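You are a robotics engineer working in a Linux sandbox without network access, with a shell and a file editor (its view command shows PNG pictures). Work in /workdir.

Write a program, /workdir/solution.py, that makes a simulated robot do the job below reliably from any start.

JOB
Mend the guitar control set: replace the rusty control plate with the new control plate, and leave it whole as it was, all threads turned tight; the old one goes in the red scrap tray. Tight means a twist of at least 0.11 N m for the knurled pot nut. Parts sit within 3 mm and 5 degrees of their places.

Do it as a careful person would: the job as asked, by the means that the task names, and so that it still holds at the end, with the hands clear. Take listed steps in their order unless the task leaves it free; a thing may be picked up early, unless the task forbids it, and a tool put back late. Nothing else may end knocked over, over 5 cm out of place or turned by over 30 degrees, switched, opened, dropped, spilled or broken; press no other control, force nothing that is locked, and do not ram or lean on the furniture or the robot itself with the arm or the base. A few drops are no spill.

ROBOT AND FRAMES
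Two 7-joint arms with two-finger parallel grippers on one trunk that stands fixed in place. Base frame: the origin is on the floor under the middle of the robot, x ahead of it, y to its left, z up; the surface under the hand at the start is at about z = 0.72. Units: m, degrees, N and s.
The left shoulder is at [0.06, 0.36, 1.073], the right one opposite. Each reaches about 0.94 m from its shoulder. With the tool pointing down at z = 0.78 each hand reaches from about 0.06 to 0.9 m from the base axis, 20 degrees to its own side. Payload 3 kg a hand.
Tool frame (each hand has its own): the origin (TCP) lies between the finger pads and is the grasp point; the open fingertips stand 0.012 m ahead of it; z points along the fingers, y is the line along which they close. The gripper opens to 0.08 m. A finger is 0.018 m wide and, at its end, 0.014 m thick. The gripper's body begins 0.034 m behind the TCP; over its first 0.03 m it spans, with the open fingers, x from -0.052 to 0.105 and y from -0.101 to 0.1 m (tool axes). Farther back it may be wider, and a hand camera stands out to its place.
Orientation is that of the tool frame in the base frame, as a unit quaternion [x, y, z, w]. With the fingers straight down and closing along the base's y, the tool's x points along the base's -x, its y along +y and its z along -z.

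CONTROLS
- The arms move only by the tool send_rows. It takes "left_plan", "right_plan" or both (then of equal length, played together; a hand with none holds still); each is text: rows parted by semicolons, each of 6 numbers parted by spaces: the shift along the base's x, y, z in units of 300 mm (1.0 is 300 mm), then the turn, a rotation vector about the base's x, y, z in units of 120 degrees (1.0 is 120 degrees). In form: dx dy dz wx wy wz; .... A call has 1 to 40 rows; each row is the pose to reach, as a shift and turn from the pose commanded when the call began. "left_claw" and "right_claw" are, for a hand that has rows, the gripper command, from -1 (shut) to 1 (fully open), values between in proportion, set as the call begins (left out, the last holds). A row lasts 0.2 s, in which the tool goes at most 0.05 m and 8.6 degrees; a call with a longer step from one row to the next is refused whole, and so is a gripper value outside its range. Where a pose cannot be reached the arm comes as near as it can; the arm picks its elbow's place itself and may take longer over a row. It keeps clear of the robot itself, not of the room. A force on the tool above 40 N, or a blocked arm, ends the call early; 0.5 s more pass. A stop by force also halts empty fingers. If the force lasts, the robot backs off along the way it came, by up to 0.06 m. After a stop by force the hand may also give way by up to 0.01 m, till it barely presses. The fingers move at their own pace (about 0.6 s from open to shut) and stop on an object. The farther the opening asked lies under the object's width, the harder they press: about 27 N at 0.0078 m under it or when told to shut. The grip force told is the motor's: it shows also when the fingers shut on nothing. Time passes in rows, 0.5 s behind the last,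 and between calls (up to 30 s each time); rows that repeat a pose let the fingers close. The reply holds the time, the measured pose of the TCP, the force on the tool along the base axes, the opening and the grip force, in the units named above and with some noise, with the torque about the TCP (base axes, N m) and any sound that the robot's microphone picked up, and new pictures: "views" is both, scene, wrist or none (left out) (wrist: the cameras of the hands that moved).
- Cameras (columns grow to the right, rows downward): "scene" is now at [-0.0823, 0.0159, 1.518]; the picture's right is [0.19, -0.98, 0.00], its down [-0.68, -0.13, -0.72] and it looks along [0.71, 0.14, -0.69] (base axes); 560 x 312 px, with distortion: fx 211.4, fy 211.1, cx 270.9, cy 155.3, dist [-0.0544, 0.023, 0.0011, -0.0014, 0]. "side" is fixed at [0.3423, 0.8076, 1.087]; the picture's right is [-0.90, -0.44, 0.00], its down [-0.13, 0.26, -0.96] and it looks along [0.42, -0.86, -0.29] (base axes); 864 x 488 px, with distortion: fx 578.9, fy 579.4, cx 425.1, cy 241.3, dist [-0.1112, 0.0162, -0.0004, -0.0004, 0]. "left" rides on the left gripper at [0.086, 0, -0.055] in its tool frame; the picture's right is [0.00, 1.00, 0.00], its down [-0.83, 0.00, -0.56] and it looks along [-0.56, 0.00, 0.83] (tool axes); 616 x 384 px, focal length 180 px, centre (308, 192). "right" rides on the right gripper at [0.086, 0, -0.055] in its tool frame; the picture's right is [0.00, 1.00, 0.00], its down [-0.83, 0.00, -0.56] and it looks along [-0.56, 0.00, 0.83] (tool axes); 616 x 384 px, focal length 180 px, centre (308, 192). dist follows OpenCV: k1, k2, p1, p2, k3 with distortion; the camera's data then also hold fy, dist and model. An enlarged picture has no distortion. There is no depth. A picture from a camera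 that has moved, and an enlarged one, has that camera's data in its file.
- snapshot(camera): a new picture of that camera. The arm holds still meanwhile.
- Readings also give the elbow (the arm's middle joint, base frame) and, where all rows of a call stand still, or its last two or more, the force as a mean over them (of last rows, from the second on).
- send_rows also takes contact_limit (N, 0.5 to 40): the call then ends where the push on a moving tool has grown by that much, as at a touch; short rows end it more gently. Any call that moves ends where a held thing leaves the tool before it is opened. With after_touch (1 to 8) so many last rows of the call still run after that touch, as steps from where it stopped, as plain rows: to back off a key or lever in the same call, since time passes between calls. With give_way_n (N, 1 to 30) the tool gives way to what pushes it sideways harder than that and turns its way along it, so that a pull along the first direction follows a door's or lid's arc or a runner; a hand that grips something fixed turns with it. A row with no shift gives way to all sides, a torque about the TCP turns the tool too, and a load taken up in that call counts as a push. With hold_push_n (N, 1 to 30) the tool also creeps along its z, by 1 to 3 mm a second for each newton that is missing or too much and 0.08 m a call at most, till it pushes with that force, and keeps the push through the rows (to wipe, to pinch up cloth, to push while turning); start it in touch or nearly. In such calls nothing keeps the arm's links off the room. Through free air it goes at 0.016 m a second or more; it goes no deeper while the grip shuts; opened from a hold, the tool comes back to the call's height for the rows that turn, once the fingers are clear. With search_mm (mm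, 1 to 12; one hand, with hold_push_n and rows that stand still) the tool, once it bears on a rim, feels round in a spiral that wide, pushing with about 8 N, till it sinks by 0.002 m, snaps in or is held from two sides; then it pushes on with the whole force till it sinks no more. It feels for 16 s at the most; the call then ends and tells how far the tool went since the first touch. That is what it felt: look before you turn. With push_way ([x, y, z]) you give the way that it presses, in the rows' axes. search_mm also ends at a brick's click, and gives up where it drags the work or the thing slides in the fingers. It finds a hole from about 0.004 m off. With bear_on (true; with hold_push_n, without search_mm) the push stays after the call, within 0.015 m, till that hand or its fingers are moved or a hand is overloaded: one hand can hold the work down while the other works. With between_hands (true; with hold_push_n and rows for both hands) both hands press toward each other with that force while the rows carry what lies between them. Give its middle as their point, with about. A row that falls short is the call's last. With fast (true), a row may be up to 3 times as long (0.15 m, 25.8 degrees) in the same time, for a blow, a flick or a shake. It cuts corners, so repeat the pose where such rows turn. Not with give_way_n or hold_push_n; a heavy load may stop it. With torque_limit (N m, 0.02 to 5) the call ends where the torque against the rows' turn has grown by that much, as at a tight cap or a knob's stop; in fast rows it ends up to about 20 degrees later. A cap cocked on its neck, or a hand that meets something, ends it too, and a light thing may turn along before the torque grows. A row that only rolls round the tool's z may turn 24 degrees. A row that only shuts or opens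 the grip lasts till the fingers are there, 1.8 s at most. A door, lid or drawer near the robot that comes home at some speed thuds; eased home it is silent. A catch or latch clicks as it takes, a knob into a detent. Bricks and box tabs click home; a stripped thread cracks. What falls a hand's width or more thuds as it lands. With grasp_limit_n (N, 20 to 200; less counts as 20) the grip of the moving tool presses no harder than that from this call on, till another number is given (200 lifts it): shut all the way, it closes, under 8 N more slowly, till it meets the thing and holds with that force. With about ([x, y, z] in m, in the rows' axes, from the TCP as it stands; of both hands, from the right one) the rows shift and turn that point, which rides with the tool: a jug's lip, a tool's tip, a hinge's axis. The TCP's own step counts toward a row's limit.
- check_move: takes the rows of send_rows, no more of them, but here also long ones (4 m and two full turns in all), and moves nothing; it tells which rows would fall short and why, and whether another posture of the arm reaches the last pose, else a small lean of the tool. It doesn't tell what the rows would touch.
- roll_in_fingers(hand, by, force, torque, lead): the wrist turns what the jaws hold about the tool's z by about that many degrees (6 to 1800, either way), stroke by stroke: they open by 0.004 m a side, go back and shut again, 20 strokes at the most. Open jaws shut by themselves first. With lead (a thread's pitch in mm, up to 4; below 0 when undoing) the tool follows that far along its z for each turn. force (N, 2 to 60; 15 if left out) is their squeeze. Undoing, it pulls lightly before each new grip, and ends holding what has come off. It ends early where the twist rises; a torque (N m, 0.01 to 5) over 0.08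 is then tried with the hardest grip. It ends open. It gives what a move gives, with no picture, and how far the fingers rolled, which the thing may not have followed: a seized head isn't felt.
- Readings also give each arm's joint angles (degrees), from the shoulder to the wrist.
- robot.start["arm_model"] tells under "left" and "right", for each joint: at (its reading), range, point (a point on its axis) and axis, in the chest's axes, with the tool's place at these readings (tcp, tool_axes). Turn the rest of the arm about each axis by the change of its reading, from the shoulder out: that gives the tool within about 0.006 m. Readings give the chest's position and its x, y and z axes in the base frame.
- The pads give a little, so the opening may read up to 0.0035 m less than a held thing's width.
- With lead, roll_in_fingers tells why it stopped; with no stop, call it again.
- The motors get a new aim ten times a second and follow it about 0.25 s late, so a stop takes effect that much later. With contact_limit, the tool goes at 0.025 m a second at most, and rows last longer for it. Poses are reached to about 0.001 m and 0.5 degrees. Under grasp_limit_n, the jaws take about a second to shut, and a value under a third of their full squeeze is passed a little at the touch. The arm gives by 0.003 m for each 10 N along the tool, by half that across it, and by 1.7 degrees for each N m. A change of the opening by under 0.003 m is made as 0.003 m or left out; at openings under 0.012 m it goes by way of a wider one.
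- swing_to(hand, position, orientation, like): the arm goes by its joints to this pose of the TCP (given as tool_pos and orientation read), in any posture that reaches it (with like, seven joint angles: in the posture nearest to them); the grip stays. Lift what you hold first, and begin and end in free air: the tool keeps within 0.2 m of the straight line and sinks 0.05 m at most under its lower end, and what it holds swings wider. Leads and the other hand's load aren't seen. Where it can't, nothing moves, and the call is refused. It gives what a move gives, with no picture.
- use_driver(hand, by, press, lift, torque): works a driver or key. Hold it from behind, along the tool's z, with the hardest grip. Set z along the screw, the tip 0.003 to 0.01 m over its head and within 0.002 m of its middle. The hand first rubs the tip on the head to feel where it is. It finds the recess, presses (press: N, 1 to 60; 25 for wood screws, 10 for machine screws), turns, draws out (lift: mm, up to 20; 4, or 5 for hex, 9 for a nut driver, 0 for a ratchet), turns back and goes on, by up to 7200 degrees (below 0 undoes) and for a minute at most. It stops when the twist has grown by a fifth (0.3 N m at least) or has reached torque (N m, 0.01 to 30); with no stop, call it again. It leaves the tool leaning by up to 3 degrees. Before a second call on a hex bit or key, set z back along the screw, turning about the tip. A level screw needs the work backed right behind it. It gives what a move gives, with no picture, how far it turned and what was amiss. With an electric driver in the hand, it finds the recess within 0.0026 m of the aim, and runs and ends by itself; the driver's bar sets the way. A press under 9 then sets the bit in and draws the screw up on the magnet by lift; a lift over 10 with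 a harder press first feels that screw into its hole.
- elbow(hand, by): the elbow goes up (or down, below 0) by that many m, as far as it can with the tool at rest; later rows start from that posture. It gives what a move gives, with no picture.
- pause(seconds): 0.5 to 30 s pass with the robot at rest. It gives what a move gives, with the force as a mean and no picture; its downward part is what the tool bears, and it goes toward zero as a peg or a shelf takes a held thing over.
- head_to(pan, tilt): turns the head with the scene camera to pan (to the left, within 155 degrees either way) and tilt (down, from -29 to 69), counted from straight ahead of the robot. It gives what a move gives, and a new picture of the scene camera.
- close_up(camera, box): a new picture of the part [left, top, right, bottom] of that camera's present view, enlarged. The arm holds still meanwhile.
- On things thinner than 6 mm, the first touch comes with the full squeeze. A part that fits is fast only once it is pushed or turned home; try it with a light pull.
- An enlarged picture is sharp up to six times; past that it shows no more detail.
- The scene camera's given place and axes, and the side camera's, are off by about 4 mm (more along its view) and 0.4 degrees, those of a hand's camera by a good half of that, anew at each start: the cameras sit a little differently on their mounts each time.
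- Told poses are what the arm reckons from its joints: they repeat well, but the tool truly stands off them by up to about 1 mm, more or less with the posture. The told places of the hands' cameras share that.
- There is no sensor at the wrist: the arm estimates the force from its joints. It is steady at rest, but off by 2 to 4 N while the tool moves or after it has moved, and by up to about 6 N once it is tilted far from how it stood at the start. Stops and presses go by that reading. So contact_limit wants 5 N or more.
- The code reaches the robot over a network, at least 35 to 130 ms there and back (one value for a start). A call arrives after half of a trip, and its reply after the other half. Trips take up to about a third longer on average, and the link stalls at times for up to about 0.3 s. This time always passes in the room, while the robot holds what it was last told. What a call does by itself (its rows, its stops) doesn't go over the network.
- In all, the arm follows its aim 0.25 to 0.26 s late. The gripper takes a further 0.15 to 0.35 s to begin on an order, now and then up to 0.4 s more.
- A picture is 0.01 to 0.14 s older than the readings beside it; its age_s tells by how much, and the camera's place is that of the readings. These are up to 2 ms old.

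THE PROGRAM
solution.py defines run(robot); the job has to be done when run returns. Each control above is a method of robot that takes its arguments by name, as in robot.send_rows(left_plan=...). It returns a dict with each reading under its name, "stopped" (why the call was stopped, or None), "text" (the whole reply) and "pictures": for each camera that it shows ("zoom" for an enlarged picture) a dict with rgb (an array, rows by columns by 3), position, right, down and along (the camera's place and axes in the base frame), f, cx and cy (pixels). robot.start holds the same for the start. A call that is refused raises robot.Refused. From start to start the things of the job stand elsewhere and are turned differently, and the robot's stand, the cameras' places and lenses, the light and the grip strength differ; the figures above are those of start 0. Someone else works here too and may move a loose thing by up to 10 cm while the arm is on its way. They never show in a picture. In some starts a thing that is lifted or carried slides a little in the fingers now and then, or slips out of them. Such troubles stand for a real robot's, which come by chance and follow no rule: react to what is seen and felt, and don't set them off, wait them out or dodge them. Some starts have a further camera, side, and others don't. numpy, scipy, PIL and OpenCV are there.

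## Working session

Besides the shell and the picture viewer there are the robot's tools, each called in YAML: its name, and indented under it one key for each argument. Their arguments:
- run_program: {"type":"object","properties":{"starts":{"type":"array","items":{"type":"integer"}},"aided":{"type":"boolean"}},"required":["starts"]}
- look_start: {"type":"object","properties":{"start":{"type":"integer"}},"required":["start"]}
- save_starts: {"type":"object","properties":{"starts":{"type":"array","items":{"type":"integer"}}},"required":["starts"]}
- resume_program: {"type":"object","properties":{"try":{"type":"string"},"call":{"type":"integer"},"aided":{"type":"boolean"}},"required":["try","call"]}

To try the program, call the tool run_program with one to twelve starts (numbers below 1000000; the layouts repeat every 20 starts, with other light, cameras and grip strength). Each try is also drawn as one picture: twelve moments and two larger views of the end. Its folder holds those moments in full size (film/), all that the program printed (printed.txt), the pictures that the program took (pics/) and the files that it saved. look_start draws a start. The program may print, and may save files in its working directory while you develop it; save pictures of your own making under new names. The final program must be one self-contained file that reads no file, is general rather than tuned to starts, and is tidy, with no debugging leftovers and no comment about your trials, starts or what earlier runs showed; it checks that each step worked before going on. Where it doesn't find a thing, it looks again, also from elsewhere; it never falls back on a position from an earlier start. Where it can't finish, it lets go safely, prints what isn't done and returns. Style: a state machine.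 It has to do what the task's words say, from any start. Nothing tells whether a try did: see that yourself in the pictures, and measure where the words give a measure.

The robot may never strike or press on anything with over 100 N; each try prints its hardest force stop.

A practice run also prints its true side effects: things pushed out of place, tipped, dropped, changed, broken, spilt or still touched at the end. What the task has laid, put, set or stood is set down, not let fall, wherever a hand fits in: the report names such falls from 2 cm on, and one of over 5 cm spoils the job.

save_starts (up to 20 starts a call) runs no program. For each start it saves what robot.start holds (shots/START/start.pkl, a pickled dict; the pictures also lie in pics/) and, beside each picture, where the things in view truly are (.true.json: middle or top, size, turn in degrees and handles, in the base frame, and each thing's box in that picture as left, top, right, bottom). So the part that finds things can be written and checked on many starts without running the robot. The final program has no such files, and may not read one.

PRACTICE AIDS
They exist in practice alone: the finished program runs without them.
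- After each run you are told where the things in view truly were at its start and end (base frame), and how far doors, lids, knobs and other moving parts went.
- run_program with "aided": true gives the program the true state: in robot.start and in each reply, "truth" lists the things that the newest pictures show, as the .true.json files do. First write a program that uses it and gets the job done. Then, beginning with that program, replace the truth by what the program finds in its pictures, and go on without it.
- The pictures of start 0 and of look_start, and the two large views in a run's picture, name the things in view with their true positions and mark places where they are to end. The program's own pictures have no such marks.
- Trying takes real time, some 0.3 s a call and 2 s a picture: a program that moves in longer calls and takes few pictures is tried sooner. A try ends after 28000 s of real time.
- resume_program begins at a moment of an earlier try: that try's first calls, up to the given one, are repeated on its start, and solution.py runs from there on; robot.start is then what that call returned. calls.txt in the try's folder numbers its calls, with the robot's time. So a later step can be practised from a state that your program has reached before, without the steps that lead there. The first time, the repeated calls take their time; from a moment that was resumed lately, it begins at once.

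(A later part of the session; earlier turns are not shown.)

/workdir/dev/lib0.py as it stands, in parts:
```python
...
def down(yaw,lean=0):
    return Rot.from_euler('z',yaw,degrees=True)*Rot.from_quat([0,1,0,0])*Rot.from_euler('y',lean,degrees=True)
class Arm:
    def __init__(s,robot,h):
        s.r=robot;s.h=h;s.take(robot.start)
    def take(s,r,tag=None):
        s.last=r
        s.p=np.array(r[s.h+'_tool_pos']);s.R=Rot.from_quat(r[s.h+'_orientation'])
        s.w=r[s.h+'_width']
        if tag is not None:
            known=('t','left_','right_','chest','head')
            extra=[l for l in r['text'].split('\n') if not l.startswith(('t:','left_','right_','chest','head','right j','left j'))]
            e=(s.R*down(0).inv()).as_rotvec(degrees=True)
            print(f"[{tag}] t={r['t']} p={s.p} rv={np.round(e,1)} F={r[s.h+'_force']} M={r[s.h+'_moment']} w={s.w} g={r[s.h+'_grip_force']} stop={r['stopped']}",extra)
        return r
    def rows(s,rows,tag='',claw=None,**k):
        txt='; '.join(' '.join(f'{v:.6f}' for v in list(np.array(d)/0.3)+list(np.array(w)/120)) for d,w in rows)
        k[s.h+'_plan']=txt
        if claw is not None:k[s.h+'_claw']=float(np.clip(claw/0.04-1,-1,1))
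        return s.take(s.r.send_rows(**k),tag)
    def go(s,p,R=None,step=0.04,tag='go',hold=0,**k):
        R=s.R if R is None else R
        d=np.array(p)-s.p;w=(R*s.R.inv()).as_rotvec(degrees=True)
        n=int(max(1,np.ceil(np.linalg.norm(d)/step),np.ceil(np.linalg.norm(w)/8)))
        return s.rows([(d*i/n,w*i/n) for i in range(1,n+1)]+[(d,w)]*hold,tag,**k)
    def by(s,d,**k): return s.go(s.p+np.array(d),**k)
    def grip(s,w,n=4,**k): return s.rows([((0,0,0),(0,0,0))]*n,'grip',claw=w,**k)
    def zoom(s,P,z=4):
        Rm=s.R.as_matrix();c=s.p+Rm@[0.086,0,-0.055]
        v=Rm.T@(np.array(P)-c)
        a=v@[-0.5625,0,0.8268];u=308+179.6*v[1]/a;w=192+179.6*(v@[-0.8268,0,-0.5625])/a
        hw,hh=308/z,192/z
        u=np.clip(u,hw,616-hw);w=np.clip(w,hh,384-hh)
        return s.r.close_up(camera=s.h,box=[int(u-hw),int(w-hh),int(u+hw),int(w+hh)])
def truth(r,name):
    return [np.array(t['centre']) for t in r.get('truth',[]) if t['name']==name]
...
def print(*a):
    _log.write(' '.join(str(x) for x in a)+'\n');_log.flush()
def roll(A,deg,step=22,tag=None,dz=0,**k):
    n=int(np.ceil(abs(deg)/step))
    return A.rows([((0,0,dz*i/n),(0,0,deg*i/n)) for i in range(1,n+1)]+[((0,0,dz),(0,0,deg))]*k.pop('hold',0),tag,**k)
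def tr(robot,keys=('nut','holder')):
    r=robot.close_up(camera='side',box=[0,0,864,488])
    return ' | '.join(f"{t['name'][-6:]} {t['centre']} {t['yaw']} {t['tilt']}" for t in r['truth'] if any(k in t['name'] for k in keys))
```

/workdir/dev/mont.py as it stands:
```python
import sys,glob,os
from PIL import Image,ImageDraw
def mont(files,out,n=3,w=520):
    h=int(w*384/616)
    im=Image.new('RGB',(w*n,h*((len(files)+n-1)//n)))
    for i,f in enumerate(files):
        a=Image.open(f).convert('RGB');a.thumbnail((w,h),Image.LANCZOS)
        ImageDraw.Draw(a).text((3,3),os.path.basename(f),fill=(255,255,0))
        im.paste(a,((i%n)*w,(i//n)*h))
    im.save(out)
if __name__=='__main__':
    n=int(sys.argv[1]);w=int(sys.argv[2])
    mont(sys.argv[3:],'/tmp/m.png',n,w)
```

resume_program:
  try: "005_start2"
  call: 82
  aided: true

```text
start 2: the program ran to its end; ended at 206 s after 46 calls; force stops 0; side effects: cp old is still touched; cp nut0 is still touched; picture: runs/009_start2/film.png
truly, at the start (base frame, m): new control plate middle [0.545, 0.165, 0.739], turned -90.0 degrees; knurled pot nut middle [0.585, -0.034, 0.775], turned -90.0 degrees; knurled control knob middle [0.585, -0.034, 0.79], turned -90.0 degrees; knurled pot nut middle [0.585, -0.088, 0.775], turned -90.0 degrees; knurled control knob middle [0.585, -0.088, 0.79], turned -90.0 degrees; rusty control plate middle [0.585, -0.03, 0.771], turned -90.0 degrees; scrap tray top [0.595, -0.23, 0.733], turned -90.0 degrees; red scrap tray middle [0.595, -0.23, 0.74], turned -90.0 degrees; harness holder middle [0.585, -0.03, 0.761], turned -90.0 degrees; repair parts board middle [0.595, -0.03, 0.729], turned -90.0 degrees; blue flannel middle [0.73, -0.451, 0.737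], its own corners [[0.7, -0.378, 0.721], [0.656, -0.479, 0.722], [0.753, -0.547, 0.727], [0.804, -0.371, 0.723]], 30% lying open; repair leaflet middle [0.844, -0.12, 0.853], turned -89.0 degrees; red tape gun middle [0.93, 0.396, 0.749], turned -90.0 degrees
truly, at the end (base frame, m): new control plate middle [0.545, 0.165, 0.739], turned -90.0 degrees; knurled pot nut middle [0.585, -0.035, 0.775], turned -107.0 degrees; knurled control knob middle [0.517, 0.006, 0.739], turned -90.0 degrees; knurled pot nut middle [0.585, -0.089, 0.775], turned -119.0 degrees; knurled control knob middle [0.517, -0.089, 0.739], turned -90.0 degrees; rusty control plate middle [0.585, -0.031, 0.771], turned -90.0 degrees; scrap tray top [0.595, -0.23, 0.733], turned -90.0 degrees; harness holder middle [0.585, -0.031, 0.761], turned -90.0 degrees; repair parts board middle [0.595, -0.03, 0.729], turned -90.0 degrees; red scrap tray middle [0.595, -0.23, 0.74], turned -90.0 degrees; repair leaflet middle [0.844, -0.12, 0.853], turned -89.0 degrees; red tape gun middle [0.93, 0.396, 0.749], turned -90.0 degrees; blue flannel middle [0.73, -0.451, 0.737], its own corners [[0.7, -0.378, 0.721], [0.656, -0.479, 0.722], [0.753, -0.547, 0.727], [0.804, -0.371, 0.723]], 30% lying open
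```

```bash
cd /workdir; d=$(ls -d runs/* | tail -1); cat $d/log.txt | grep -v '^\[grip' | sed 's/stop=None \[\]//' | head -60
```

```text
[go] t=123.8 p=[ 0.5852 -0.0893  0.7864] rv=[ 0.1 -0.2 -0.3] F=[-1.2, -1.0, -1.9] M=[0.05, 0.0, -0.11] w=0.0262 g=0.0 
free step 8 limit 0.04 from 170.0 to 161.1 STOP -0.12 0.0262 []
free step 8 limit 0.07 from 161.1 to 110.7 - -0.1 0.0262 []
free step 8 limit 0.1 from 110.7 to 60.7 - 0.0 0.0262 []
free step 3 limit 0.04 from 60.7 to 11.1 - -0.01 0.0262 []
free step 3 limit 0.07 from 11.1 to -39.2 - -0.23 0.0262 []
nut step 4 limit 0.12 from 170.1 to 168.9 STOP -0.09 0.0146 []
nut step 4 limit 0.14 from 168.9 to 123.6 - -0.1 0.0144 []
nut step 4 limit 0.16 from 123.6 to 118.8 STOP -0.13 0.0146 []
nut step 4 limit 0.18 from 118.8 to 84.0 STOP 0.03 0.0142 []
nut step 4 limit 0.2 from 84.0 to 39.5 - -0.06 0.0139 []
nut step 4 limit 0.25 from 39.5 to -5.6 - -0.13 0.0139 []
ot nut [0.585, -0.035, 0.775] -90.0 0 | ot nut [0.584, -0.089, 0.775] -116.0 0 | holder [0.585, -0.031, 0.761] -90.0 0
[low] t=163.7 p=[ 0.5849 -0.0895  0.7846] rv=[  0.7   0.7 170. ] F=[0.0, -0.1, 1.4] M=[-0.03, -0.08, -0.1] w=0.0259 g=0.1 
nut low step 4 limit 0.12 from 170.1 to 168.4 STOP 0.0 0.0144 []
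nut low step 4 limit 0.14 from 168.4 to 126.5 STOP 0.01 0.0142 []
nut low step 4 limit 0.16 from 126.5 to 81.4 - 0.03 0.0142 []
nut low step 4 limit 0.18 from 81.4 to 36.5 - -0.05 0.0142 []
nut low step 4 limit 0.2 from 36.5 to 34.7 STOP -0.1 0.0142 []
nut low step 4 limit 0.25 from 34.7 to -7.9 STOP 0.0 0.0142 []
ot nut [0.585, -0.035, 0.775] -90.0 0 | ot nut [0.584, -0.089, 0.775] -119.0 0 | holder [0.585, -0.031, 0.761] -90.0 0
fast step 23 limit 0.6 from 170.0 to -109.9 - -0.14 0.0146 []
ot nut [0.585, -0.035, 0.775] -90.0 0 | ot nut [0.584, -0.089, 0.775] -119.0 0 | holder [0.585, -0.031, 0.761] -90.0 0
[go] t=193.0 p=[ 0.5837 -0.0887  0.8152] rv=[  -0.5   -0.5 -109.9] F=[-0.8, -1.2, -0.2] M=[0.14, -0.11, -0.14] w=0.0257 g=0.0 
[go] t=196.6 p=[ 0.5846 -0.0356  0.8156] rv=[ 0.8 -0.3 89.8] F=[-0.6, -1.8, -1.1] M=[0.26, -0.02, -0.09] w=0.0257 g=0.1 
[other] t=198.7 p=[ 0.5856 -0.0347  0.7848] rv=[ 0.9 -0.4 89.9] F=[-0.5, -0.5, -0.8] M=[-0.03, -0.08, -0.17] w=0.0257 g=0.0 
untouched do step 2 limit 0.07 from 89.9 to 87.7 STOP -0.18 0.0149 []
ot nut [0.585, -0.035, 0.775] -93.0 0 | ot nut [0.585, -0.089, 0.775] -119.0 0 | holder [0.585, -0.031, 0.761] -90.0 0
untouched do step 2 limit 0.1 from 87.7 to 73.0 - -0.17 0.0149 []
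ot nut [0.585, -0.035, 0.775] -107.0 0 | ot nut [0.585, -0.089, 0.775] -119.0 0 | holder [0.585, -0.031, 0.761] -90.0 0
untouched do step 2 limit 0.14 from 73.0 to 68.2 STOP -0.14 0.0149 []
ot nut [0.585, -0.035, 0.775] -107.0 0 | ot nut [0.585, -0.089, 0.775] -119.0 0 | holder [0.585, -0.031, 0.761] -90.0 0
```

```bash
cd /workdir/dev; python3 - <<'E'
s=open('lib0.py').read()
s=s.replace("s.r=robot;s.h=h;s.take(robot.start)","s.r=robot;s.h=h;s.take(robot.start);s.cp=s.p.copy();s.cR=s.R")
s=s.replace("        return s.take(s.r.send_rows(**k),tag)","""        r=s.take(s.r.send_rows(**k),tag)
        d,w=np.array(rows[-1][0],float),np.array(rows[-1][1],float)
        if r['stopped'] or 'hold_push_n' in k:
            if np.linalg.norm(w)>5:
                a=w/np.linalg.norm(w);s.cR=Rot.from_rotvec(a*((s.R*s.cR.inv()).as_rotvec()@a))*s.cR
            if 'hold_push_n' in k: s.cp=s.p.copy()
            elif np.linalg.norm(d)>0:
                u=d/np.linalg.norm(d);s.cp=s.cp+u*((s.p-s.cp)@u)
        else: s.cp=s.cp+d;s.cR=Rot.from_rotvec(w,degrees=True)*s.cR
        return r""")
s=s.replace("R=s.R if R is None else R","R=s.cR if R is None else R").replace("d=np.array(p)-s.p;w=(R*s.R.inv())","d=np.array(p)-s.cp;w=(R*s.cR.inv())").replace("return s.go(s.p+np.array(d),**k)","return s.go(s.cp+np.array(d),**k)")
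s=s.replace("""stop={r['stopped']}",extra)""","""stop={bool(r['stopped'])}",[e[:150] for e in extra if not e.startswith('stopped in')])""")
open('lib0.py','w').write(s)
E
cat > e4.py <<'E'
def run(robot):
    A=Arm(robot,'right')
    k=np.array([0.5852,-0.0882,0.7855])
    A.go(k,down(-100),hold=1,claw=0.024)
    for j in range(11):
        A.grip(0,n=1)
        roll(A,350,dz=0.0008 if j<8 else 0,step=23.5)
        z=A.p[2];A.by([0,0,0.002],step=0.002,hold=1,tag='pull');up=A.p[2]-z
        print(j,up,tr(robot))
        A.zoom([k[0],k[1],0.78],6)
        if up>0.0012:break
        A.by([0,0,-0.002],tag=None)
        A.rows([((0,0,0),(0,0,0))],None,claw=0.024)
        roll(A,-350,step=23.5)
    A.by([0,0,0.025],step=0.004);print(tr(robot))
    roll(A,-250)
    A.zoom([k[0],k[1],0.785],5)
    A.zoom(A.p-[0,0,0.008],6)
E
cat lib0.py e4.py > ../solution.py
```

```text
(no output)
```

resume_program:
  try: "004_start2"
  call: 24
  aided: true

```text
start 2: the program ran to its end; ended at 121 s after 59 calls; force stops 0; side effects: cp nut1 is still touched; picture: runs/010_start2/film.png
truly, at the start (base frame, m): new control plate middle [0.545, 0.165, 0.739], turned -90.0 degrees; knurled pot nut middle [0.585, -0.034, 0.775], turned -90.0 degrees; knurled control knob middle [0.585, -0.034, 0.79], turned -90.0 degrees; knurled pot nut middle [0.585, -0.088, 0.775], turned -90.0 degrees; knurled control knob middle [0.585, -0.088, 0.79], turned -90.0 degrees; rusty control plate middle [0.585, -0.03, 0.771], turned -90.0 degrees; scrap tray top [0.595, -0.23, 0.733], turned -90.0 degrees; red scrap tray middle [0.595, -0.23, 0.74], turned -90.0 degrees; harness holder middle [0.585, -0.03, 0.761], turned -90.0 degrees; repair parts board middle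 [0.595, -0.03, 0.729], turned -90.0 degrees; blue flannel middle [0.73, -0.451, 0.737], its own corners [[0.7, -0.378, 0.721], [0.656, -0.479, 0.722], [0.753, -0.547, 0.727], [0.804, -0.371, 0.723]], 30% lying open; repair leaflet middle [0.844, -0.12, 0.853], turned -89.0 degrees; red tape gun middle [0.93, 0.396, 0.749], turned -90.0 degrees
truly, at the end (base frame, m): new control plate middle [0.545, 0.165, 0.739], turned -90.0 degrees; knurled pot nut middle [0.585, -0.034, 0.775], turned -90.0 degrees; knurled control knob middle [0.517, 0.006, 0.739], turned -90.0 degrees; knurled pot nut middle [0.586, -0.089, 0.808], turned 23.0 degrees; knurled control knob middle [0.517, -0.088, 0.739], turned -90.0 degrees; rusty control plate middle [0.585, -0.031, 0.771], turned -90.0 degrees; scrap tray top [0.595, -0.23, 0.733], turned -90.0 degrees; harness holder middle [0.585, -0.03, 0.761], turned -90.0 degrees; repair parts board middle [0.595, -0.03, 0.729], turned -90.0 degrees; red scrap tray middle [0.595, -0.23, 0.74], turned -90.0 degrees; repair leaflet middle [0.844, -0.12, 0.853], turned -89.0 degrees; blue flannel middle [0.73, -0.451, 0.737], its own corners [[0.7, -0.378, 0.721], [0.656, -0.479, 0.722], [0.753, -0.547, 0.727], [0.804, -0.371, 0.723]], 30% lying open; red tape gun middle [0.93, 0.396, 0.749], turned -90.0 degrees
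```

```bash
cd /workdir; d=$(ls -d runs/* | tail -1); cat $d/log.txt | sed 's/stop=False \[\]//' | head -60;  python3 dev/mont.py 3 600 $(ls $d/pics/*zoom.png | tail -7 | sed -n '1p;2p;4p;6p;7p')
```

```text
[go] t=41.1 p=[ 0.5852 -0.0884  0.7855] rv=[  -0.1    0.3 -100.3] F=[-1.2, -1.0, -2.0] M=[0.11, -0.14, -0.09] w=0.0238 g=0.1 
[grip] t=42.3 p=[ 0.585  -0.0884  0.7854] rv=[  -0.1    0.4 -100.3] F=[-2.9, -0.4, -0.9] M=[0.06, -0.14, -0.1] w=0.0146 g=26.2 
[pull] t=47.0 p=[ 0.5851 -0.0878  0.7866] rv=[  -0.1   -0.1 -110. ] F=[-3.2, -1.1, -5.7] M=[0.29, -0.07, -0.07] w=0.0142 g=25.9 
0 0.0 ot nut [0.585, -0.035, 0.775] -90.0 0 | ot nut [0.585, -0.089, 0.776] -90.0 0 | holder [0.585, -0.031, 0.761] -90.0 0
[grip] t=53.8 p=[ 0.5854 -0.0878  0.7865] rv=[   0.3    0.  -100.1] F=[-2.6, -1.9, -0.6] M=[0.2, -0.25, -0.06] w=0.0146 g=25.4 
[pull] t=58.5 p=[ 0.585  -0.0881  0.7874] rv=[   0.    -0.3 -110. ] F=[-0.7, -1.1, -6.3] M=[0.21, -0.09, -0.15] w=0.0142 g=26.1 
1 0.0 ot nut [0.585, -0.035, 0.775] -90.0 0 | ot nut [0.585, -0.089, 0.777] -89.0 0 | holder [0.585, -0.031, 0.761] -90.0 0
[grip] t=64.8 p=[ 0.5856 -0.0883  0.7878] rv=[   0.     0.1 -100.3] F=[-0.9, -0.8, -1.5] M=[0.16, -0.22, -0.09] w=0.0146 g=26.1 
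[pull] t=69.5 p=[ 0.5852 -0.0887  0.7887] rv=[   0.1   -0.3 -110.4] F=[-1.0, 0.8, -4.5] M=[-0.04, -0.1, -0.15] w=0.0142 g=26.5 
2 0.0 ot nut [0.585, -0.035, 0.775] -90.0 0 | ot nut [0.586, -0.089, 0.778] -90.0 0 | holder [0.585, -0.031, 0.761] -90.0 0
[grip] t=76.1 p=[ 0.5853 -0.0879  0.7884] rv=[   0.     0.  -100.2] F=[0.2, -1.0, -0.7] M=[0.08, -0.18, -0.17] w=0.0146 g=26.2 
[pull] t=80.8 p=[ 0.5849 -0.0882  0.7895] rv=[   0.    -0.3 -110.4] F=[-1.2, -1.4, -3.7] M=[0.33, -0.21, -0.12] w=0.0142 g=25.8 
3 0.0 ot nut [0.585, -0.034, 0.775] -90.0 0 | ot nut [0.585, -0.088, 0.779] -90.0 0 | holder [0.585, -0.03, 0.761] -90.0 0
[grip] t=87.5 p=[ 0.5854 -0.0881  0.789 ] rv=[   0.     0.3 -100.3] F=[-0.4, -1.0, -2.4] M=[0.15, 0.0, -0.07] w=0.0146 g=25.5 
[pull] t=92.2 p=[ 0.585  -0.0888  0.79  ] rv=[   0.1   -0.1 -110.2] F=[-0.2, -0.4, -8.0] M=[0.17, -0.08, -0.07] w=0.0142 g=25.4 
4 0.0 ot nut [0.585, -0.034, 0.775] -90.0 0 | ot nut [0.585, -0.088, 0.779] -90.0 0 | holder [0.585, -0.03, 0.761] -90.0 0
[grip] t=99.0 p=[ 0.5852 -0.0888  0.7901] rv=[   0.4    0.  -100.1] F=[-1.1, -0.7, -2.0] M=[0.12, -0.18, -0.13] w=0.0146 g=25.8 
[pull] t=103.7 p=[ 0.5851 -0.0878  0.7914] rv=[  -0.1   -0.1 -110.4] F=[-1.2, -1.5, -3.0] M=[0.19, -0.23, -0.04] w=0.0142 g=25.9 
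5 0.0 ot nut [0.585, -0.034, 0.775] -90.0 0 | ot nut [0.585, -0.088, 0.78] -90.0 0 | holder [0.585, -0.03, 0.761] -90.0 0
[grip] t=110.4 p=[ 0.5855 -0.0877  0.7906] rv=[   0.1    0.1 -100.2] F=[-2.0, -0.2, -1.6] M=[0.11, -0.17, 0.04] w=0.0146 g=25.9 
[pull] t=115.2 p=[ 0.5855 -0.0885  0.7935] rv=[  -0.1    0.  -110.1] F=[-0.9, -2.0, -3.1] M=[0.17, -0.07, -0.1] w=0.0139 g=25.8 
6 0.0020999999999999908 ot nut [0.585, -0.034, 0.775] -90.0 0 | ot nut [0.586, -0.089, 0.783] -88.0 0 | holder [0.585, -0.03, 0.761] -90.0 0
[go] t=117.3 p=[ 0.5851 -0.0877  0.8179] rv=[  -0.1   -0.1 -110.2] F=[-0.9, -2.2, -2.5] M=[0.2, 0.01, -0.18] w=0.0139 g=26.2 
ot nut [0.585, -0.034, 0.775] -90.0 0 | ot nut [0.585, -0.088, 0.808] -88.0 0 | holder [0.585, -0.03, 0.761] -90.0 0
```

View /tmp/m.png

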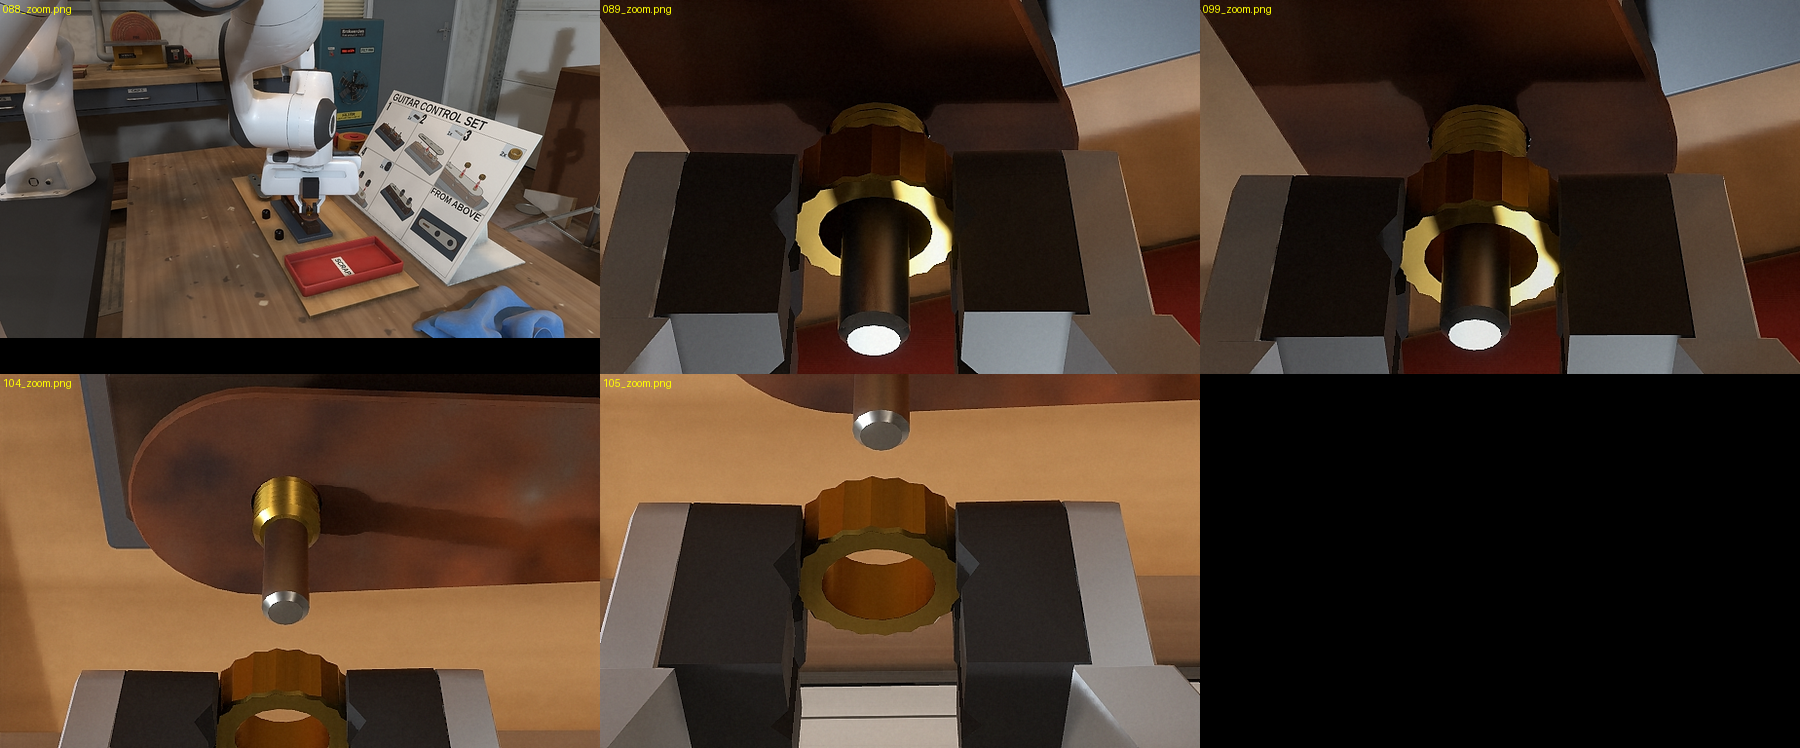

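```bash
cd /workdir/dev; tail -4 ../runs/010_start2/calls.txt; cat > e4.py <<'E'
def run(robot):
    A=Arm(robot,'right')
    k=np.array([0.5852+0.001,-0.0882,0.7855])
    A.go([k[0],k[1],0.817],down(120),hold=1)
    A.go([k[0],k[1],0.817],down(250),hold=1)
    A.go([k[0],k[1],0.786],step=0.001,contact_limit=6,tag='touch')
    print(tr(robot))
    z0=A.p[2]
    A.by([0,0,-0.001],hold=1,tag='press')
    for j in range(9):
        r=roll(A,-360,dz=-0.0008 if A.cp[2]>0.7857 else 0,step=23.5,tag='roll',torque_limit=0.13)
        z=A.p[2]
        if j<2:
            A.by([0,0,0.003],step=0.002,hold=1,tag='pull');print('up',A.p[2]-z);A.by([0,0,-0.003],tag=None)
        print(j,tr(robot))
        A.rows([((0,0,0),(0,0,0))],None,claw=0.024)
        roll(A,250-((A.cR*down(0).inv()).as_rotvec(degrees=True)[2]+120)%360+120 if r['stopped'] else 360,step=23.5)
        A.grip(0,n=1)
E
cat lib0.py e4.py > ../solution.py
```

```text
80 117.4 s close_up
81 120.4 s send_rows
82 120.5 s close_up
83 120.5 s close_up
```

resume_program:
  try: "010_start2"
  call: 83
  aided: true

```text
start 2: the program ran to its end; ended at 211 s after 54 calls; force stops 0; side effects: cp nut1 is still touched; picture: runs/011_start2/film.png
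truly, at the start (base frame, m): new control plate middle [0.545, 0.165, 0.739], turned -90.0 degrees; knurled pot nut middle [0.585, -0.034, 0.775], turned -90.0 degrees; knurled control knob middle [0.585, -0.034, 0.79], turned -90.0 degrees; knurled pot nut middle [0.585, -0.088, 0.775], turned -90.0 degrees; knurled control knob middle [0.585, -0.088, 0.79], turned -90.0 degrees; rusty control plate middle [0.585, -0.03, 0.771], turned -90.0 degrees; scrap tray top [0.595, -0.23, 0.733], turned -90.0 degrees; red scrap tray middle [0.595, -0.23, 0.74], turned -90.0 degrees; harness holder middle [0.585, -0.03, 0.761], turned -90.0 degrees; repair parts board middle [0.595, -0.03, 0.729], turned -90.0 degrees; blue flannel middle [0.73, -0.451, 0.737], its own corners [[0.7, -0.378, 0.721], [0.656, -0.479, 0.722], [0.753, -0.547, 0.727], [0.804, -0.371, 0.723]], 30% lying open; repair leaflet middle [0.844, -0.12, 0.853], turned -89.0 degrees; red tape gun middle [0.93, 0.396, 0.749], turned -90.0 degrees
truly, at the end (base frame, m): new control plate middle [0.545, 0.165, 0.739], turned -90.0 degrees; knurled pot nut middle [0.586, -0.036, 0.775], turned -89.0 degrees; knurled control knob middle [0.517, 0.006, 0.739], turned -90.0 degrees; knurled pot nut middle [0.587, -0.09, 0.776], turned 2.0 degrees; knurled control knob middle [0.517, -0.089, 0.739], turned -90.0 degrees; rusty control plate middle [0.586, -0.032, 0.771], turned -89.0 degrees; scrap tray top [0.595, -0.23, 0.733], turned -90.0 degrees; harness holder middle [0.586, -0.032, 0.761], turned -89.0 degrees; repair parts board middle [0.595, -0.03, 0.729], turned -90.0 degrees; red scrap tray middle [0.595, -0.23, 0.74], turned -90.0 degrees; repair leaflet middle [0.844, -0.12, 0.853], turned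 -89.0 degrees; blue flannel middle [0.73, -0.451, 0.737], its own corners [[0.7, -0.378, 0.721], [0.656, -0.479, 0.722], [0.753, -0.547, 0.727], [0.804, -0.371, 0.723]], 30% lying open; red tape gun middle [0.93, 0.396, 0.749], turned -90.0 degrees
```

```bash
cd /workdir; d=$(ls -d runs/* | tail -1); cat $d/log.txt | grep -v '^\[grip'| sed 's/stop=False \[\]//;s/ot nut[^|]*| //' | head -60
```

```text
[go] t=124.3 p=[ 0.5856 -0.0879  0.8166] rv=[ -0.   -0.4 119.1] F=[-0.8, -1.0, -1.4] M=[0.15, 0.0, -0.07] w=0.0139 g=26.3 
[go] t=128.4 p=[ 0.5859 -0.0884  0.8169] rv=[   0.     0.1 -110.8] F=[-0.1, -1.6, -1.2] M=[0.26, -0.12, -0.18] w=0.0139 g=26.1 
[touch] t=134.6 p=[ 0.586  -0.0886  0.7907] rv=[   0.     0.3 -110.4] F=[-1.4, -2.6, 0.2] M=[0.34, -0.17, 0.0] w=0.0139 g=25.6 stop=True []
ot nut [0.586, -0.089, 0.78] -88.0 0 | holder [0.586, -0.031, 0.761] -89.0 0
[press] t=135.6 p=[ 0.586  -0.0886  0.7907] rv=[   0.     0.1 -110.4] F=[-1.8, -2.7, 1.7] M=[0.34, -0.16, 0.0] w=0.0139 g=26.2 
[roll] t=139.4 p=[ 0.5862 -0.0887  0.7898] rv=[  -0.1    0.3 -110.7] F=[-0.7, -2.9, 2.4] M=[-0.02, 0.03, -0.11] w=0.0139 g=25.9 
[pull] t=140.5 p=[ 0.5862 -0.0887  0.7898] rv=[  -0.4    0.3 -110.7] F=[0.7, -1.7, -3.9] M=[-0.09, 0.03, -0.15] w=0.0139 g=25.6 
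up 0.0
0 ot nut [0.586, -0.089, 0.779] -88.0 0 | holder [0.586, -0.031, 0.761] -89.0 0
[roll] t=149.0 p=[ 0.5859 -0.0883  0.7887] rv=[   0.     0.5 -170.7] F=[-1.0, -2.6, -0.9] M=[0.1, 0.05, -0.09] w=0.0139 g=25.6 stop=True []
[pull] t=150.2 p=[ 0.5856 -0.0884  0.7887] rv=[   0.     0.5 -170.7] F=[-0.1, 0.2, -9.4] M=[0.13, 0.01, -0.1] w=0.0139 g=25.8 
up 0.0
1 ot nut [0.586, -0.089, 0.779] -148.0 0 | holder [0.585, -0.031, 0.761] -90.0 0
[roll] t=156.4 p=[ 0.5864 -0.0887  0.7885] rv=[  0.2  -0.6 153.6] F=[-0.1, 0.2, -1.5] M=[0.03, 0.1, -0.07] w=0.0149 g=25.8 stop=True []
2 ot nut [0.586, -0.089, 0.779] 116.0 0 | holder [0.586, -0.031, 0.761] -89.0 0
[roll] t=164.4 p=[ 0.5864 -0.089   0.7881] rv=[  -0.3    0.4 -110.5] F=[-0.4, -0.6, -1.3] M=[0.08, -0.01, -0.17] w=0.0149 g=26.4 
3 ot nut [0.587, -0.089, 0.778] 116.0 0 | holder [0.586, -0.031, 0.761] -89.0 0
[roll] t=172.4 p=[ 0.5865 -0.0888  0.7878] rv=[  -0.5    0.5 -162.5] F=[-1.1, 0.0, -2.3] M=[-0.1, -0.16, -0.13] w=0.0149 g=25.9 stop=True []
4 ot nut [0.587, -0.089, 0.778] 64.0 0 | holder [0.586, -0.031, 0.761] -89.0 0
[roll] t=179.7 p=[ 0.5868 -0.0892  0.7868] rv=[  -0.4    0.5 -110.2] F=[-1.2, -1.1, -1.9] M=[0.02, -0.15, -0.09] w=0.0149 g=25.9 
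5 ot nut [0.587, -0.09, 0.777] 64.0 0 | holder [0.586, -0.032, 0.761] -89.0 0
[roll] t=187.1 p=[ 0.5862 -0.0891  0.7873] rv=[  -0.4    1.2 -177. ] F=[-1.4, -0.6, -1.6] M=[0.19, 0.04, -0.13] w=0.0149 g=26.0 stop=True []
6 ot nut [0.587, -0.089, 0.777] -3.0 0 | holder [0.586, -0.031, 0.761] -89.0 0
[roll] t=195.1 p=[ 0.5869 -0.0892  0.7863] rv=[  -0.5    0.7 -109.9] F=[1.8, -1.0, -1.7] M=[0.17, -0.18, -0.26] w=0.0139 g=26.2 
7 ot nut [0.587, -0.09, 0.776] 3.0 0 | holder [0.586, -0.032, 0.761] -89.0 0
[roll] t=204.8 p=[ 0.5869 -0.0901  0.7854] rv=[  -0.5    0.5 -109.9] F=[-1.3, -2.8, -1.8] M=[0.07, 0.06, -0.1] w=0.0139 g=25.7 
8 ot nut [0.587, -0.09, 0.776] 3.0 0 | holder [0.586, -0.032, 0.761] -89.0 0
```

```bash
cd /workdir/dev; cat > e5.py <<'E'
def yaw(A): return ((A.cR*down(0).inv()).as_rotvec(degrees=True)[2]+120)%360-120
def park(A,q):
    A.go([q[0],q[1],A.cp[2]],tag=None)
    A.go([q[0],q[1],0.748],step=0.02,tag=None)
    A.go([q[0],q[1],0.735],step=0.001,contact_limit=5,tag='set')
    A.grip(0.03)
    A.by([0,0,0.09],tag=None)
def run(robot):
    A=Arm(robot,'right')
    A.go(A.cp,down(0))
    park(A,[0.517,-0.12])
    k=np.array([0.5852,-0.0344,0.7855])
    A.go(k+[0,0,0.03],down(-100),claw=0.024)
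    A.go(k,hold=1,step=0.01)
    for j in range(11):
        A.grip(0,n=1)
        roll(A,350,dz=0.0008 if j<8 else 0,step=23.5)
        if j>=5:
            z=A.p[2];A.by([0,0,0.002],step=0.002,hold=1,tag='pull');up=A.p[2]-z
            if up>0.0012:break
            A.by([0,0,-0.002],tag=None)
        A.rows([((0,0,0),(0,0,0))],None,claw=0.024)
        roll(A,-350,step=23.5)
    A.by([0,0,0.035],step=0.004)
    roll(A,-250)
    park(A,[0.517,-0.04])
    P=np.array([0.585,-0.034,0.77])
    A.go(P+[0,0,0.08],down(0),claw=0.08)
    A.zoom(P,2)
    roll(A,180)
    A.zoom(P,2)
    A.go(P+[0.04,0,0.05])
    A.zoom(P,2)
    roll(A,-90)
    A.go(P+[0,0,0.05],claw=0.05)
    A.zoom(P,3)
    A.go(P+[0,0,0.0075],step=0.005,contact_limit=6)
    A.grip(0)
    A.zoom(P,3)
    print(tr(robot,('plate','holder')))
    A.by([0,0,0.04],step=0.004)
    print(tr(robot,('plate','holder')))
    A.zoom(A.p-[0,0,0.006],3)
    robot.snapshot(camera='right')
    T=np.array([0.595,-0.23,0.82])
    A.go(T,down(0))
    A.go([T[0],T[1],0.755])
    A.go([T[0],T[1],0.738],step=0.001,contact_limit=5)
    A.grip(0.044)
    A.by([0,0,0.1])
    print(tr(robot,('plate','holder')))
    A.go(P+[0,0,0.08],down(0),claw=0.08)
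    A.zoom(P,2)
    roll(A,180)
    A.zoom(P,2)
    roll(A,-180)
E
cat lib0.py e5.py > ../solution.py
```

```text
(no output)
```

resume_program:
  try: "010_start2"
  call: 83
  aided: true

```text
start 2: the program ran to its end; ended at 242 s after 72 calls; force stops 0; side effects: none; picture: runs/012_start2/film.png
truly, at the start (base frame, m): new control plate middle [0.545, 0.165, 0.739], turned -90.0 degrees; knurled pot nut middle [0.585, -0.034, 0.775], turned -90.0 degrees; knurled control knob middle [0.585, -0.034, 0.79], turned -90.0 degrees; knurled pot nut middle [0.585, -0.088, 0.775], turned -90.0 degrees; knurled control knob middle [0.585, -0.088, 0.79], turned -90.0 degrees; rusty control plate middle [0.585, -0.03, 0.771], turned -90.0 degrees; scrap tray top [0.595, -0.23, 0.733], turned -90.0 degrees; red scrap tray middle [0.595, -0.23, 0.74], turned -90.0 degrees; harness holder middle [0.585, -0.03, 0.761], turned -90.0 degrees; repair parts board middle [0.595, -0.03, 0.729], turned -90.0 degrees; blue flannel middle [0.73, -0.451, 0.737], its own corners [[0.7, -0.378, 0.721], [0.656, -0.479, 0.722], [0.753, -0.547, 0.727], [0.804, -0.371, 0.723]], 30% lying open; repair leaflet middle [0.844, -0.12, 0.853], turned -89.0 degrees; red tape gun middle [0.93, 0.396, 0.749], turned -90.0 degrees
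truly, at the end (base frame, m): new control plate middle [0.545, 0.165, 0.739], turned -90.0 degrees; knurled pot nut middle [0.517, -0.04, 0.732], turned -25.0 degrees; knurled control knob middle [0.517, 0.006, 0.739], turned -90.0 degrees; knurled pot nut middle [0.516, -0.12, 0.732], turned 22.0 degrees; knurled control knob middle [0.517, -0.08, 0.739], turned -90.0 degrees; rusty control plate middle [0.599, -0.23, 0.734], turned -180.0 degrees; scrap tray top [0.595, -0.23, 0.733], turned -90.0 degrees; harness holder middle [0.585, -0.03, 0.761], turned -90.0 degrees; repair parts board middle [0.595, -0.03, 0.729], turned -90.0 degrees; red scrap tray middle [0.595, -0.23, 0.74], turned -90.0 degrees; repair leaflet middle [0.844, -0.12, 0.853], turned -89.0 degrees; red tape gun middle [0.93, 0.396, 0.749], turned -90.0 degrees
```

```bash
cd /workdir; d=$(ls -d runs/* | tail -1); cat $d/log.txt | grep -v '^\[grip.*w=0.014'| sed 's/stop=False \[\]//;s/ M=[^]]*]//' | tail -22; python3 dev/mont.py 3 600 $(ls $d/pics/*.png | tail -12 | sed -n '1,5p;8,9p;11,12p')
```

```text
[go] t=131.9 p=[ 0.5852 -0.0343  0.8155] rv=[  -0.3    0.3 -100.7] F=[-0.7, -1.1, -1.9] w=0.024 g=0.1 
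[go] t=133.4 p=[ 0.5848 -0.0341  0.7859] rv=[  -0.1    0.1 -100.6] F=[-0.9, -2.0, -0.3] w=0.024 g=0.0 
[pull] t=186.3 p=[ 0.5846 -0.034   0.791 ] rv=[   0.1    0.3 -110.7] F=[-0.1, -1.2, -5.0] w=0.0139 g=25.6 
[pull] t=197.2 p=[ 0.5845 -0.0338  0.793 ] rv=[  -0.3    0.3 -110.6] F=[-1.0, 0.6, -1.5] w=0.0142 g=26.2 
[go] t=199.6 p=[ 0.5851 -0.0342  0.828 ] rv=[  -0.3    0.3 -110.6] F=[-0.4, -0.9, -2.3] w=0.0142 g=25.6 
[set] t=207.5 p=[ 0.517  -0.0397  0.7428] rv=[-0.3 -0.1 -0.5] F=[-0.7, -0.8, -0.2] w=0.0142 g=25.3 stop=True []
[grip] t=209.2 p=[ 0.517  -0.0396  0.7428] rv=[-0.3 -0.2 -0.5] F=[-0.7, -0.8, -0.2] w=0.03 g=0.0 
[go] t=212.2 p=[ 0.5846 -0.0337  0.85  ] rv=[-0.5  0.2 -0.5] F=[-1.0, 0.5, -2.5] w=0.0799 g=0.0 
[go] t=215.6 p=[ 0.6247 -0.0335  0.8201] rv=[  0.2  -0.4 179.4] F=[-2.0, -0.6, -1.4] w=0.0799 g=0.0 
[go] t=218.2 p=[ 0.5846 -0.0339  0.8199] rv=[-0.4 -0.4 89.5] F=[1.4, -0.6, -1.3] w=0.0499 g=0.0 
[go] t=220.6 p=[ 0.5844 -0.0331  0.7779] rv=[-0.3 -0.3 89.5] F=[-0.6, -0.5, -0.7] w=0.0499 g=0.0 
[grip] t=222.4 p=[ 0.585  -0.0338  0.7776] rv=[-0.3 -0.4 89.5] F=[-3.1, -1.6, 0.0] w=0.0329 g=26.2 
 plate [0.545, 0.165, 0.739] -90.0 0 |  plate [0.585, -0.03, 0.771] -90.0 0 | holder [0.585, -0.03, 0.761] -90.0 0
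[go] t=225.3 p=[ 0.5845 -0.0343  0.8179] rv=[-0.3 -0.4 89.5] F=[-1.1, -1.3, -3.2] w=0.0329 g=25.9 
 plate [0.545, 0.165, 0.739] -90.0 0 |  plate [0.585, -0.03, 0.812] -90.0 0 | holder [0.585, -0.03, 0.761] -90.0 0
[go] t=228.4 p=[ 0.5948 -0.2296  0.8204] rv=[-0.2  0.1  0. ] F=[-0.2, 0.2, -2.6] w=0.0329 g=25.6 
[go] t=229.5 p=[ 0.5943 -0.23    0.7548] rv=[-0.2 -0.1 -0.6] F=[-2.2, -1.4, -1.5] w=0.0329 g=25.5 
[go] t=232.9 p=[ 0.5947 -0.2295  0.7452] rv=[-0.2 -0.1 -0.6] F=[0.5, -0.8, -0.6] w=0.0329 g=26.2 stop=True []
[grip] t=234.6 p=[ 0.5947 -0.2295  0.7452] rv=[-0.2 -0.1 -0.6] F=[0.7, -0.3, -1.0] w=0.0439 g=0.0 
[go] t=236.0 p=[ 0.5945 -0.2299  0.8453] rv=[-0.2 -0.1 -0.6] F=[-2.3, -1.8, -1.0] w=0.0439 g=0.1 
 plate [0.545, 0.165, 0.739] -90.0 0 |  plate [0.599, -0.23, 0.734] -180.0 0 | holder [0.585, -0.03, 0.761] -90.0 0
[go] t=237.6 p=[ 0.584  -0.0338  0.8499] rv=[-0.5  0.  -0.7] F=[-1.1, -2.1, -2.4] w=0.0799 g=0.1 
```

View /tmp/m.png

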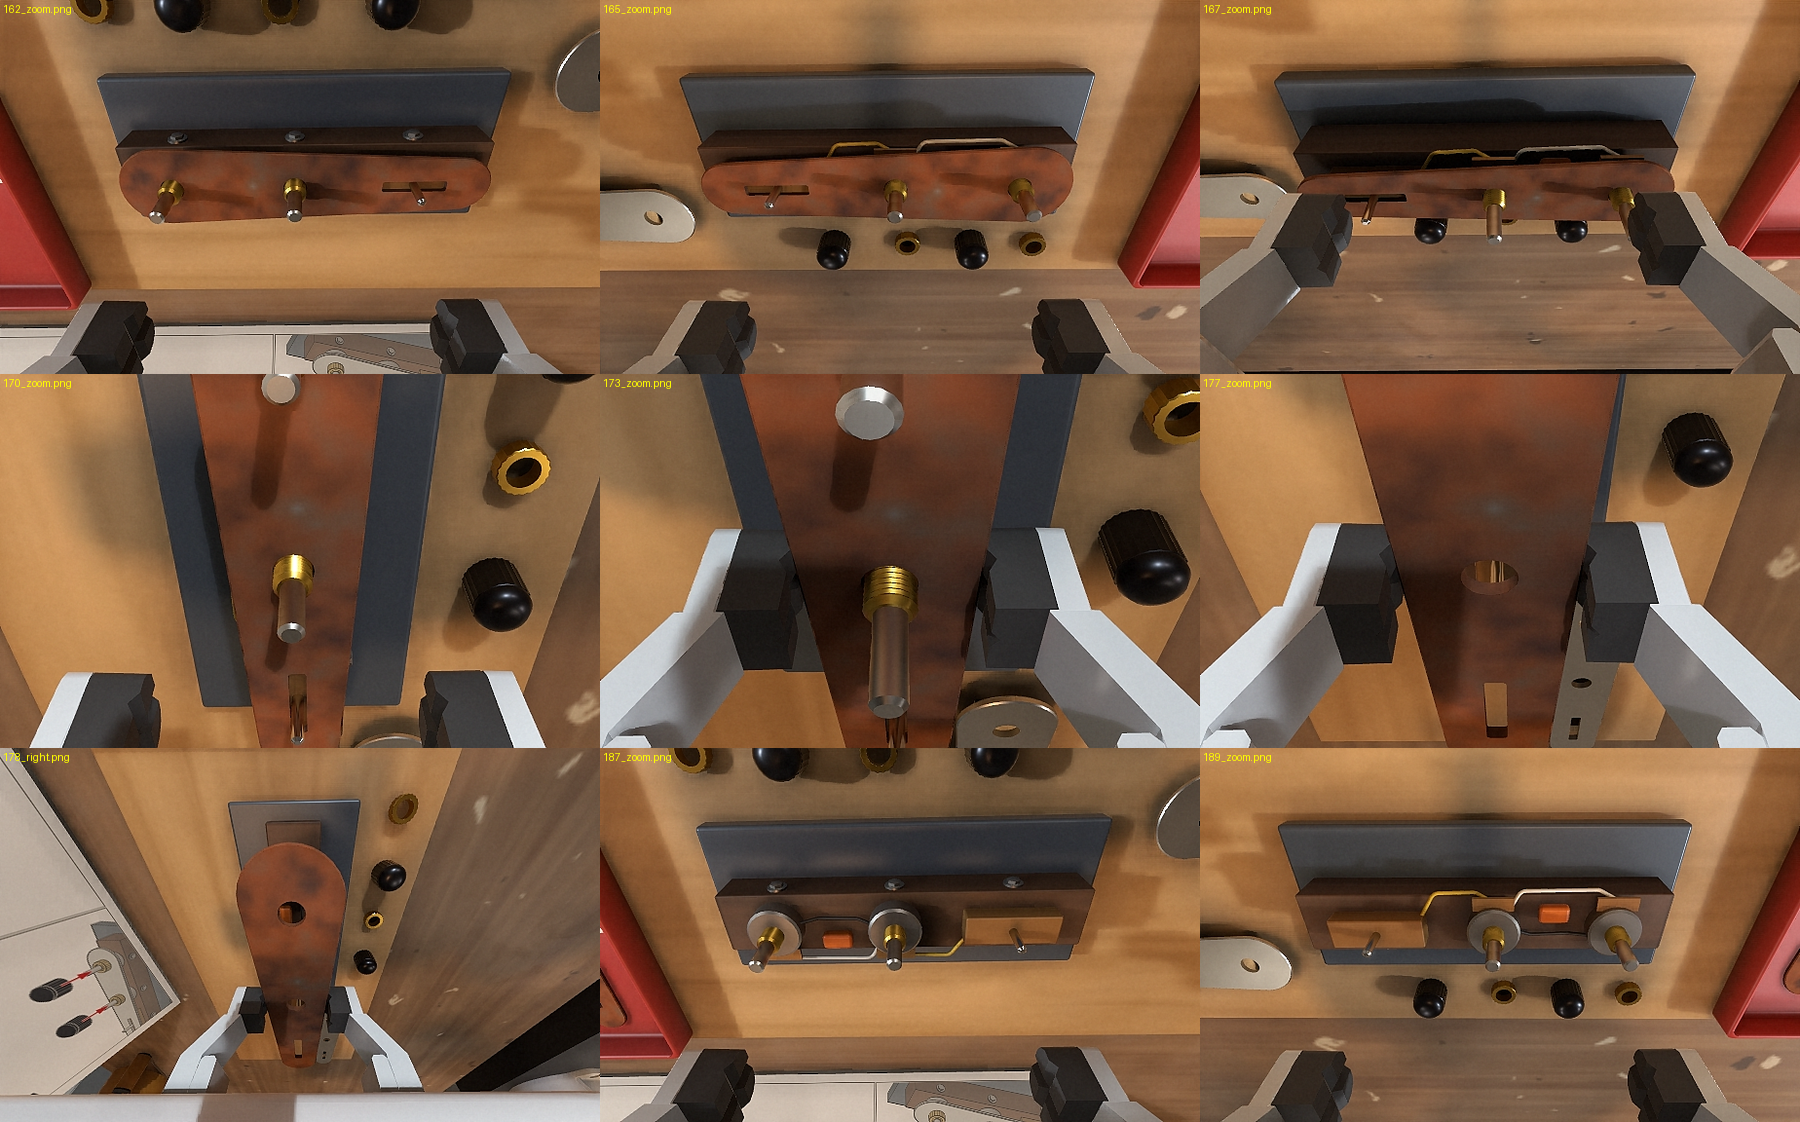

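```bash
cd /workdir/dev; df -h /workdir | tail -1; cat >> lib0.py <<'E'
import pickle
META=[]
def rec(A,tag,P=None,z=1):
    r=A.zoom(P,z) if z>1 else A.r.snapshot(camera=A.h)
    c=list(r['pictures'].values())[0]
    META.append(dict(tag=tag,hand=A.h,p=A.p.copy(),q=A.R.as_quat(),w=A.w,joints=A.last[A.h+'_joint angles'],truth=r.get('truth'),**{k:v for k,v in c.items() if k!='rgb'}))
    pickle.dump(META,open('meta.pkl','wb'))
E
cat > e6.py <<'E'
def run(robot):
    K=sorted(truth(robot.start,'knurled control knob'),key=lambda p:p[1])
    H=np.array([K[0][0],K[0][1]+0.058,0.76])
    N=truth(robot.start,'new control plate')[0]
    L=Arm(robot,'left');R=Arm(robot,'right')
    L.go([0.45,0.45,1.0],tag=None);R.go([0.45,-0.45,1.0],tag=None)
    for A in (R,L):
        A.go([H[0]-0.2,H[1],0.86],down(0),hold=1)
        for w in (0.08,0.04,0):
            A.grip(w,n=3);rec(A,'fing',A.p-[0,0,0.002],3 if w>0.05 else 5)
        A.grip(0.08,n=1)
        for y,d in ((0,[0,0,0.1]),(0,[0,0,0.065]),(-70,[0,0,0.08]),(0,[-0.05,0,0.13]),(90,[0,0,0.08]),(170,[0,0,0.1]),(90,[0,0.03,0.12])):
            A.go(H+d,down(y),hold=1);print(A.last[A.h+'_joint angles']);rec(A,'set',H,2)
        if A is R:
            T=truth(robot.start,'red scrap tray')[0]
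            A.go(T+[0,0,0.16],down(0),hold=1);rec(A,'tray')
            A.go(T+[0,0,0.16],down(90),hold=1);rec(A,'tray',T,2)
        else:
            for y,d in ((90,[0,0,0.07]),(0,[0,0,0.08]),(-70,[0,0,0.08])):
                A.go(N+d,down(y),hold=1);rec(A,'new',N,2)
        A.by([0,0,0.1])
        A.go([0.45,0.45 if A is L else -0.45,1.0],down(0),tag=None)
E
cat lib0.py e6.py > ../solution.py
```

```text
/dev/vda        252G  1.6G   80G   2% /
```

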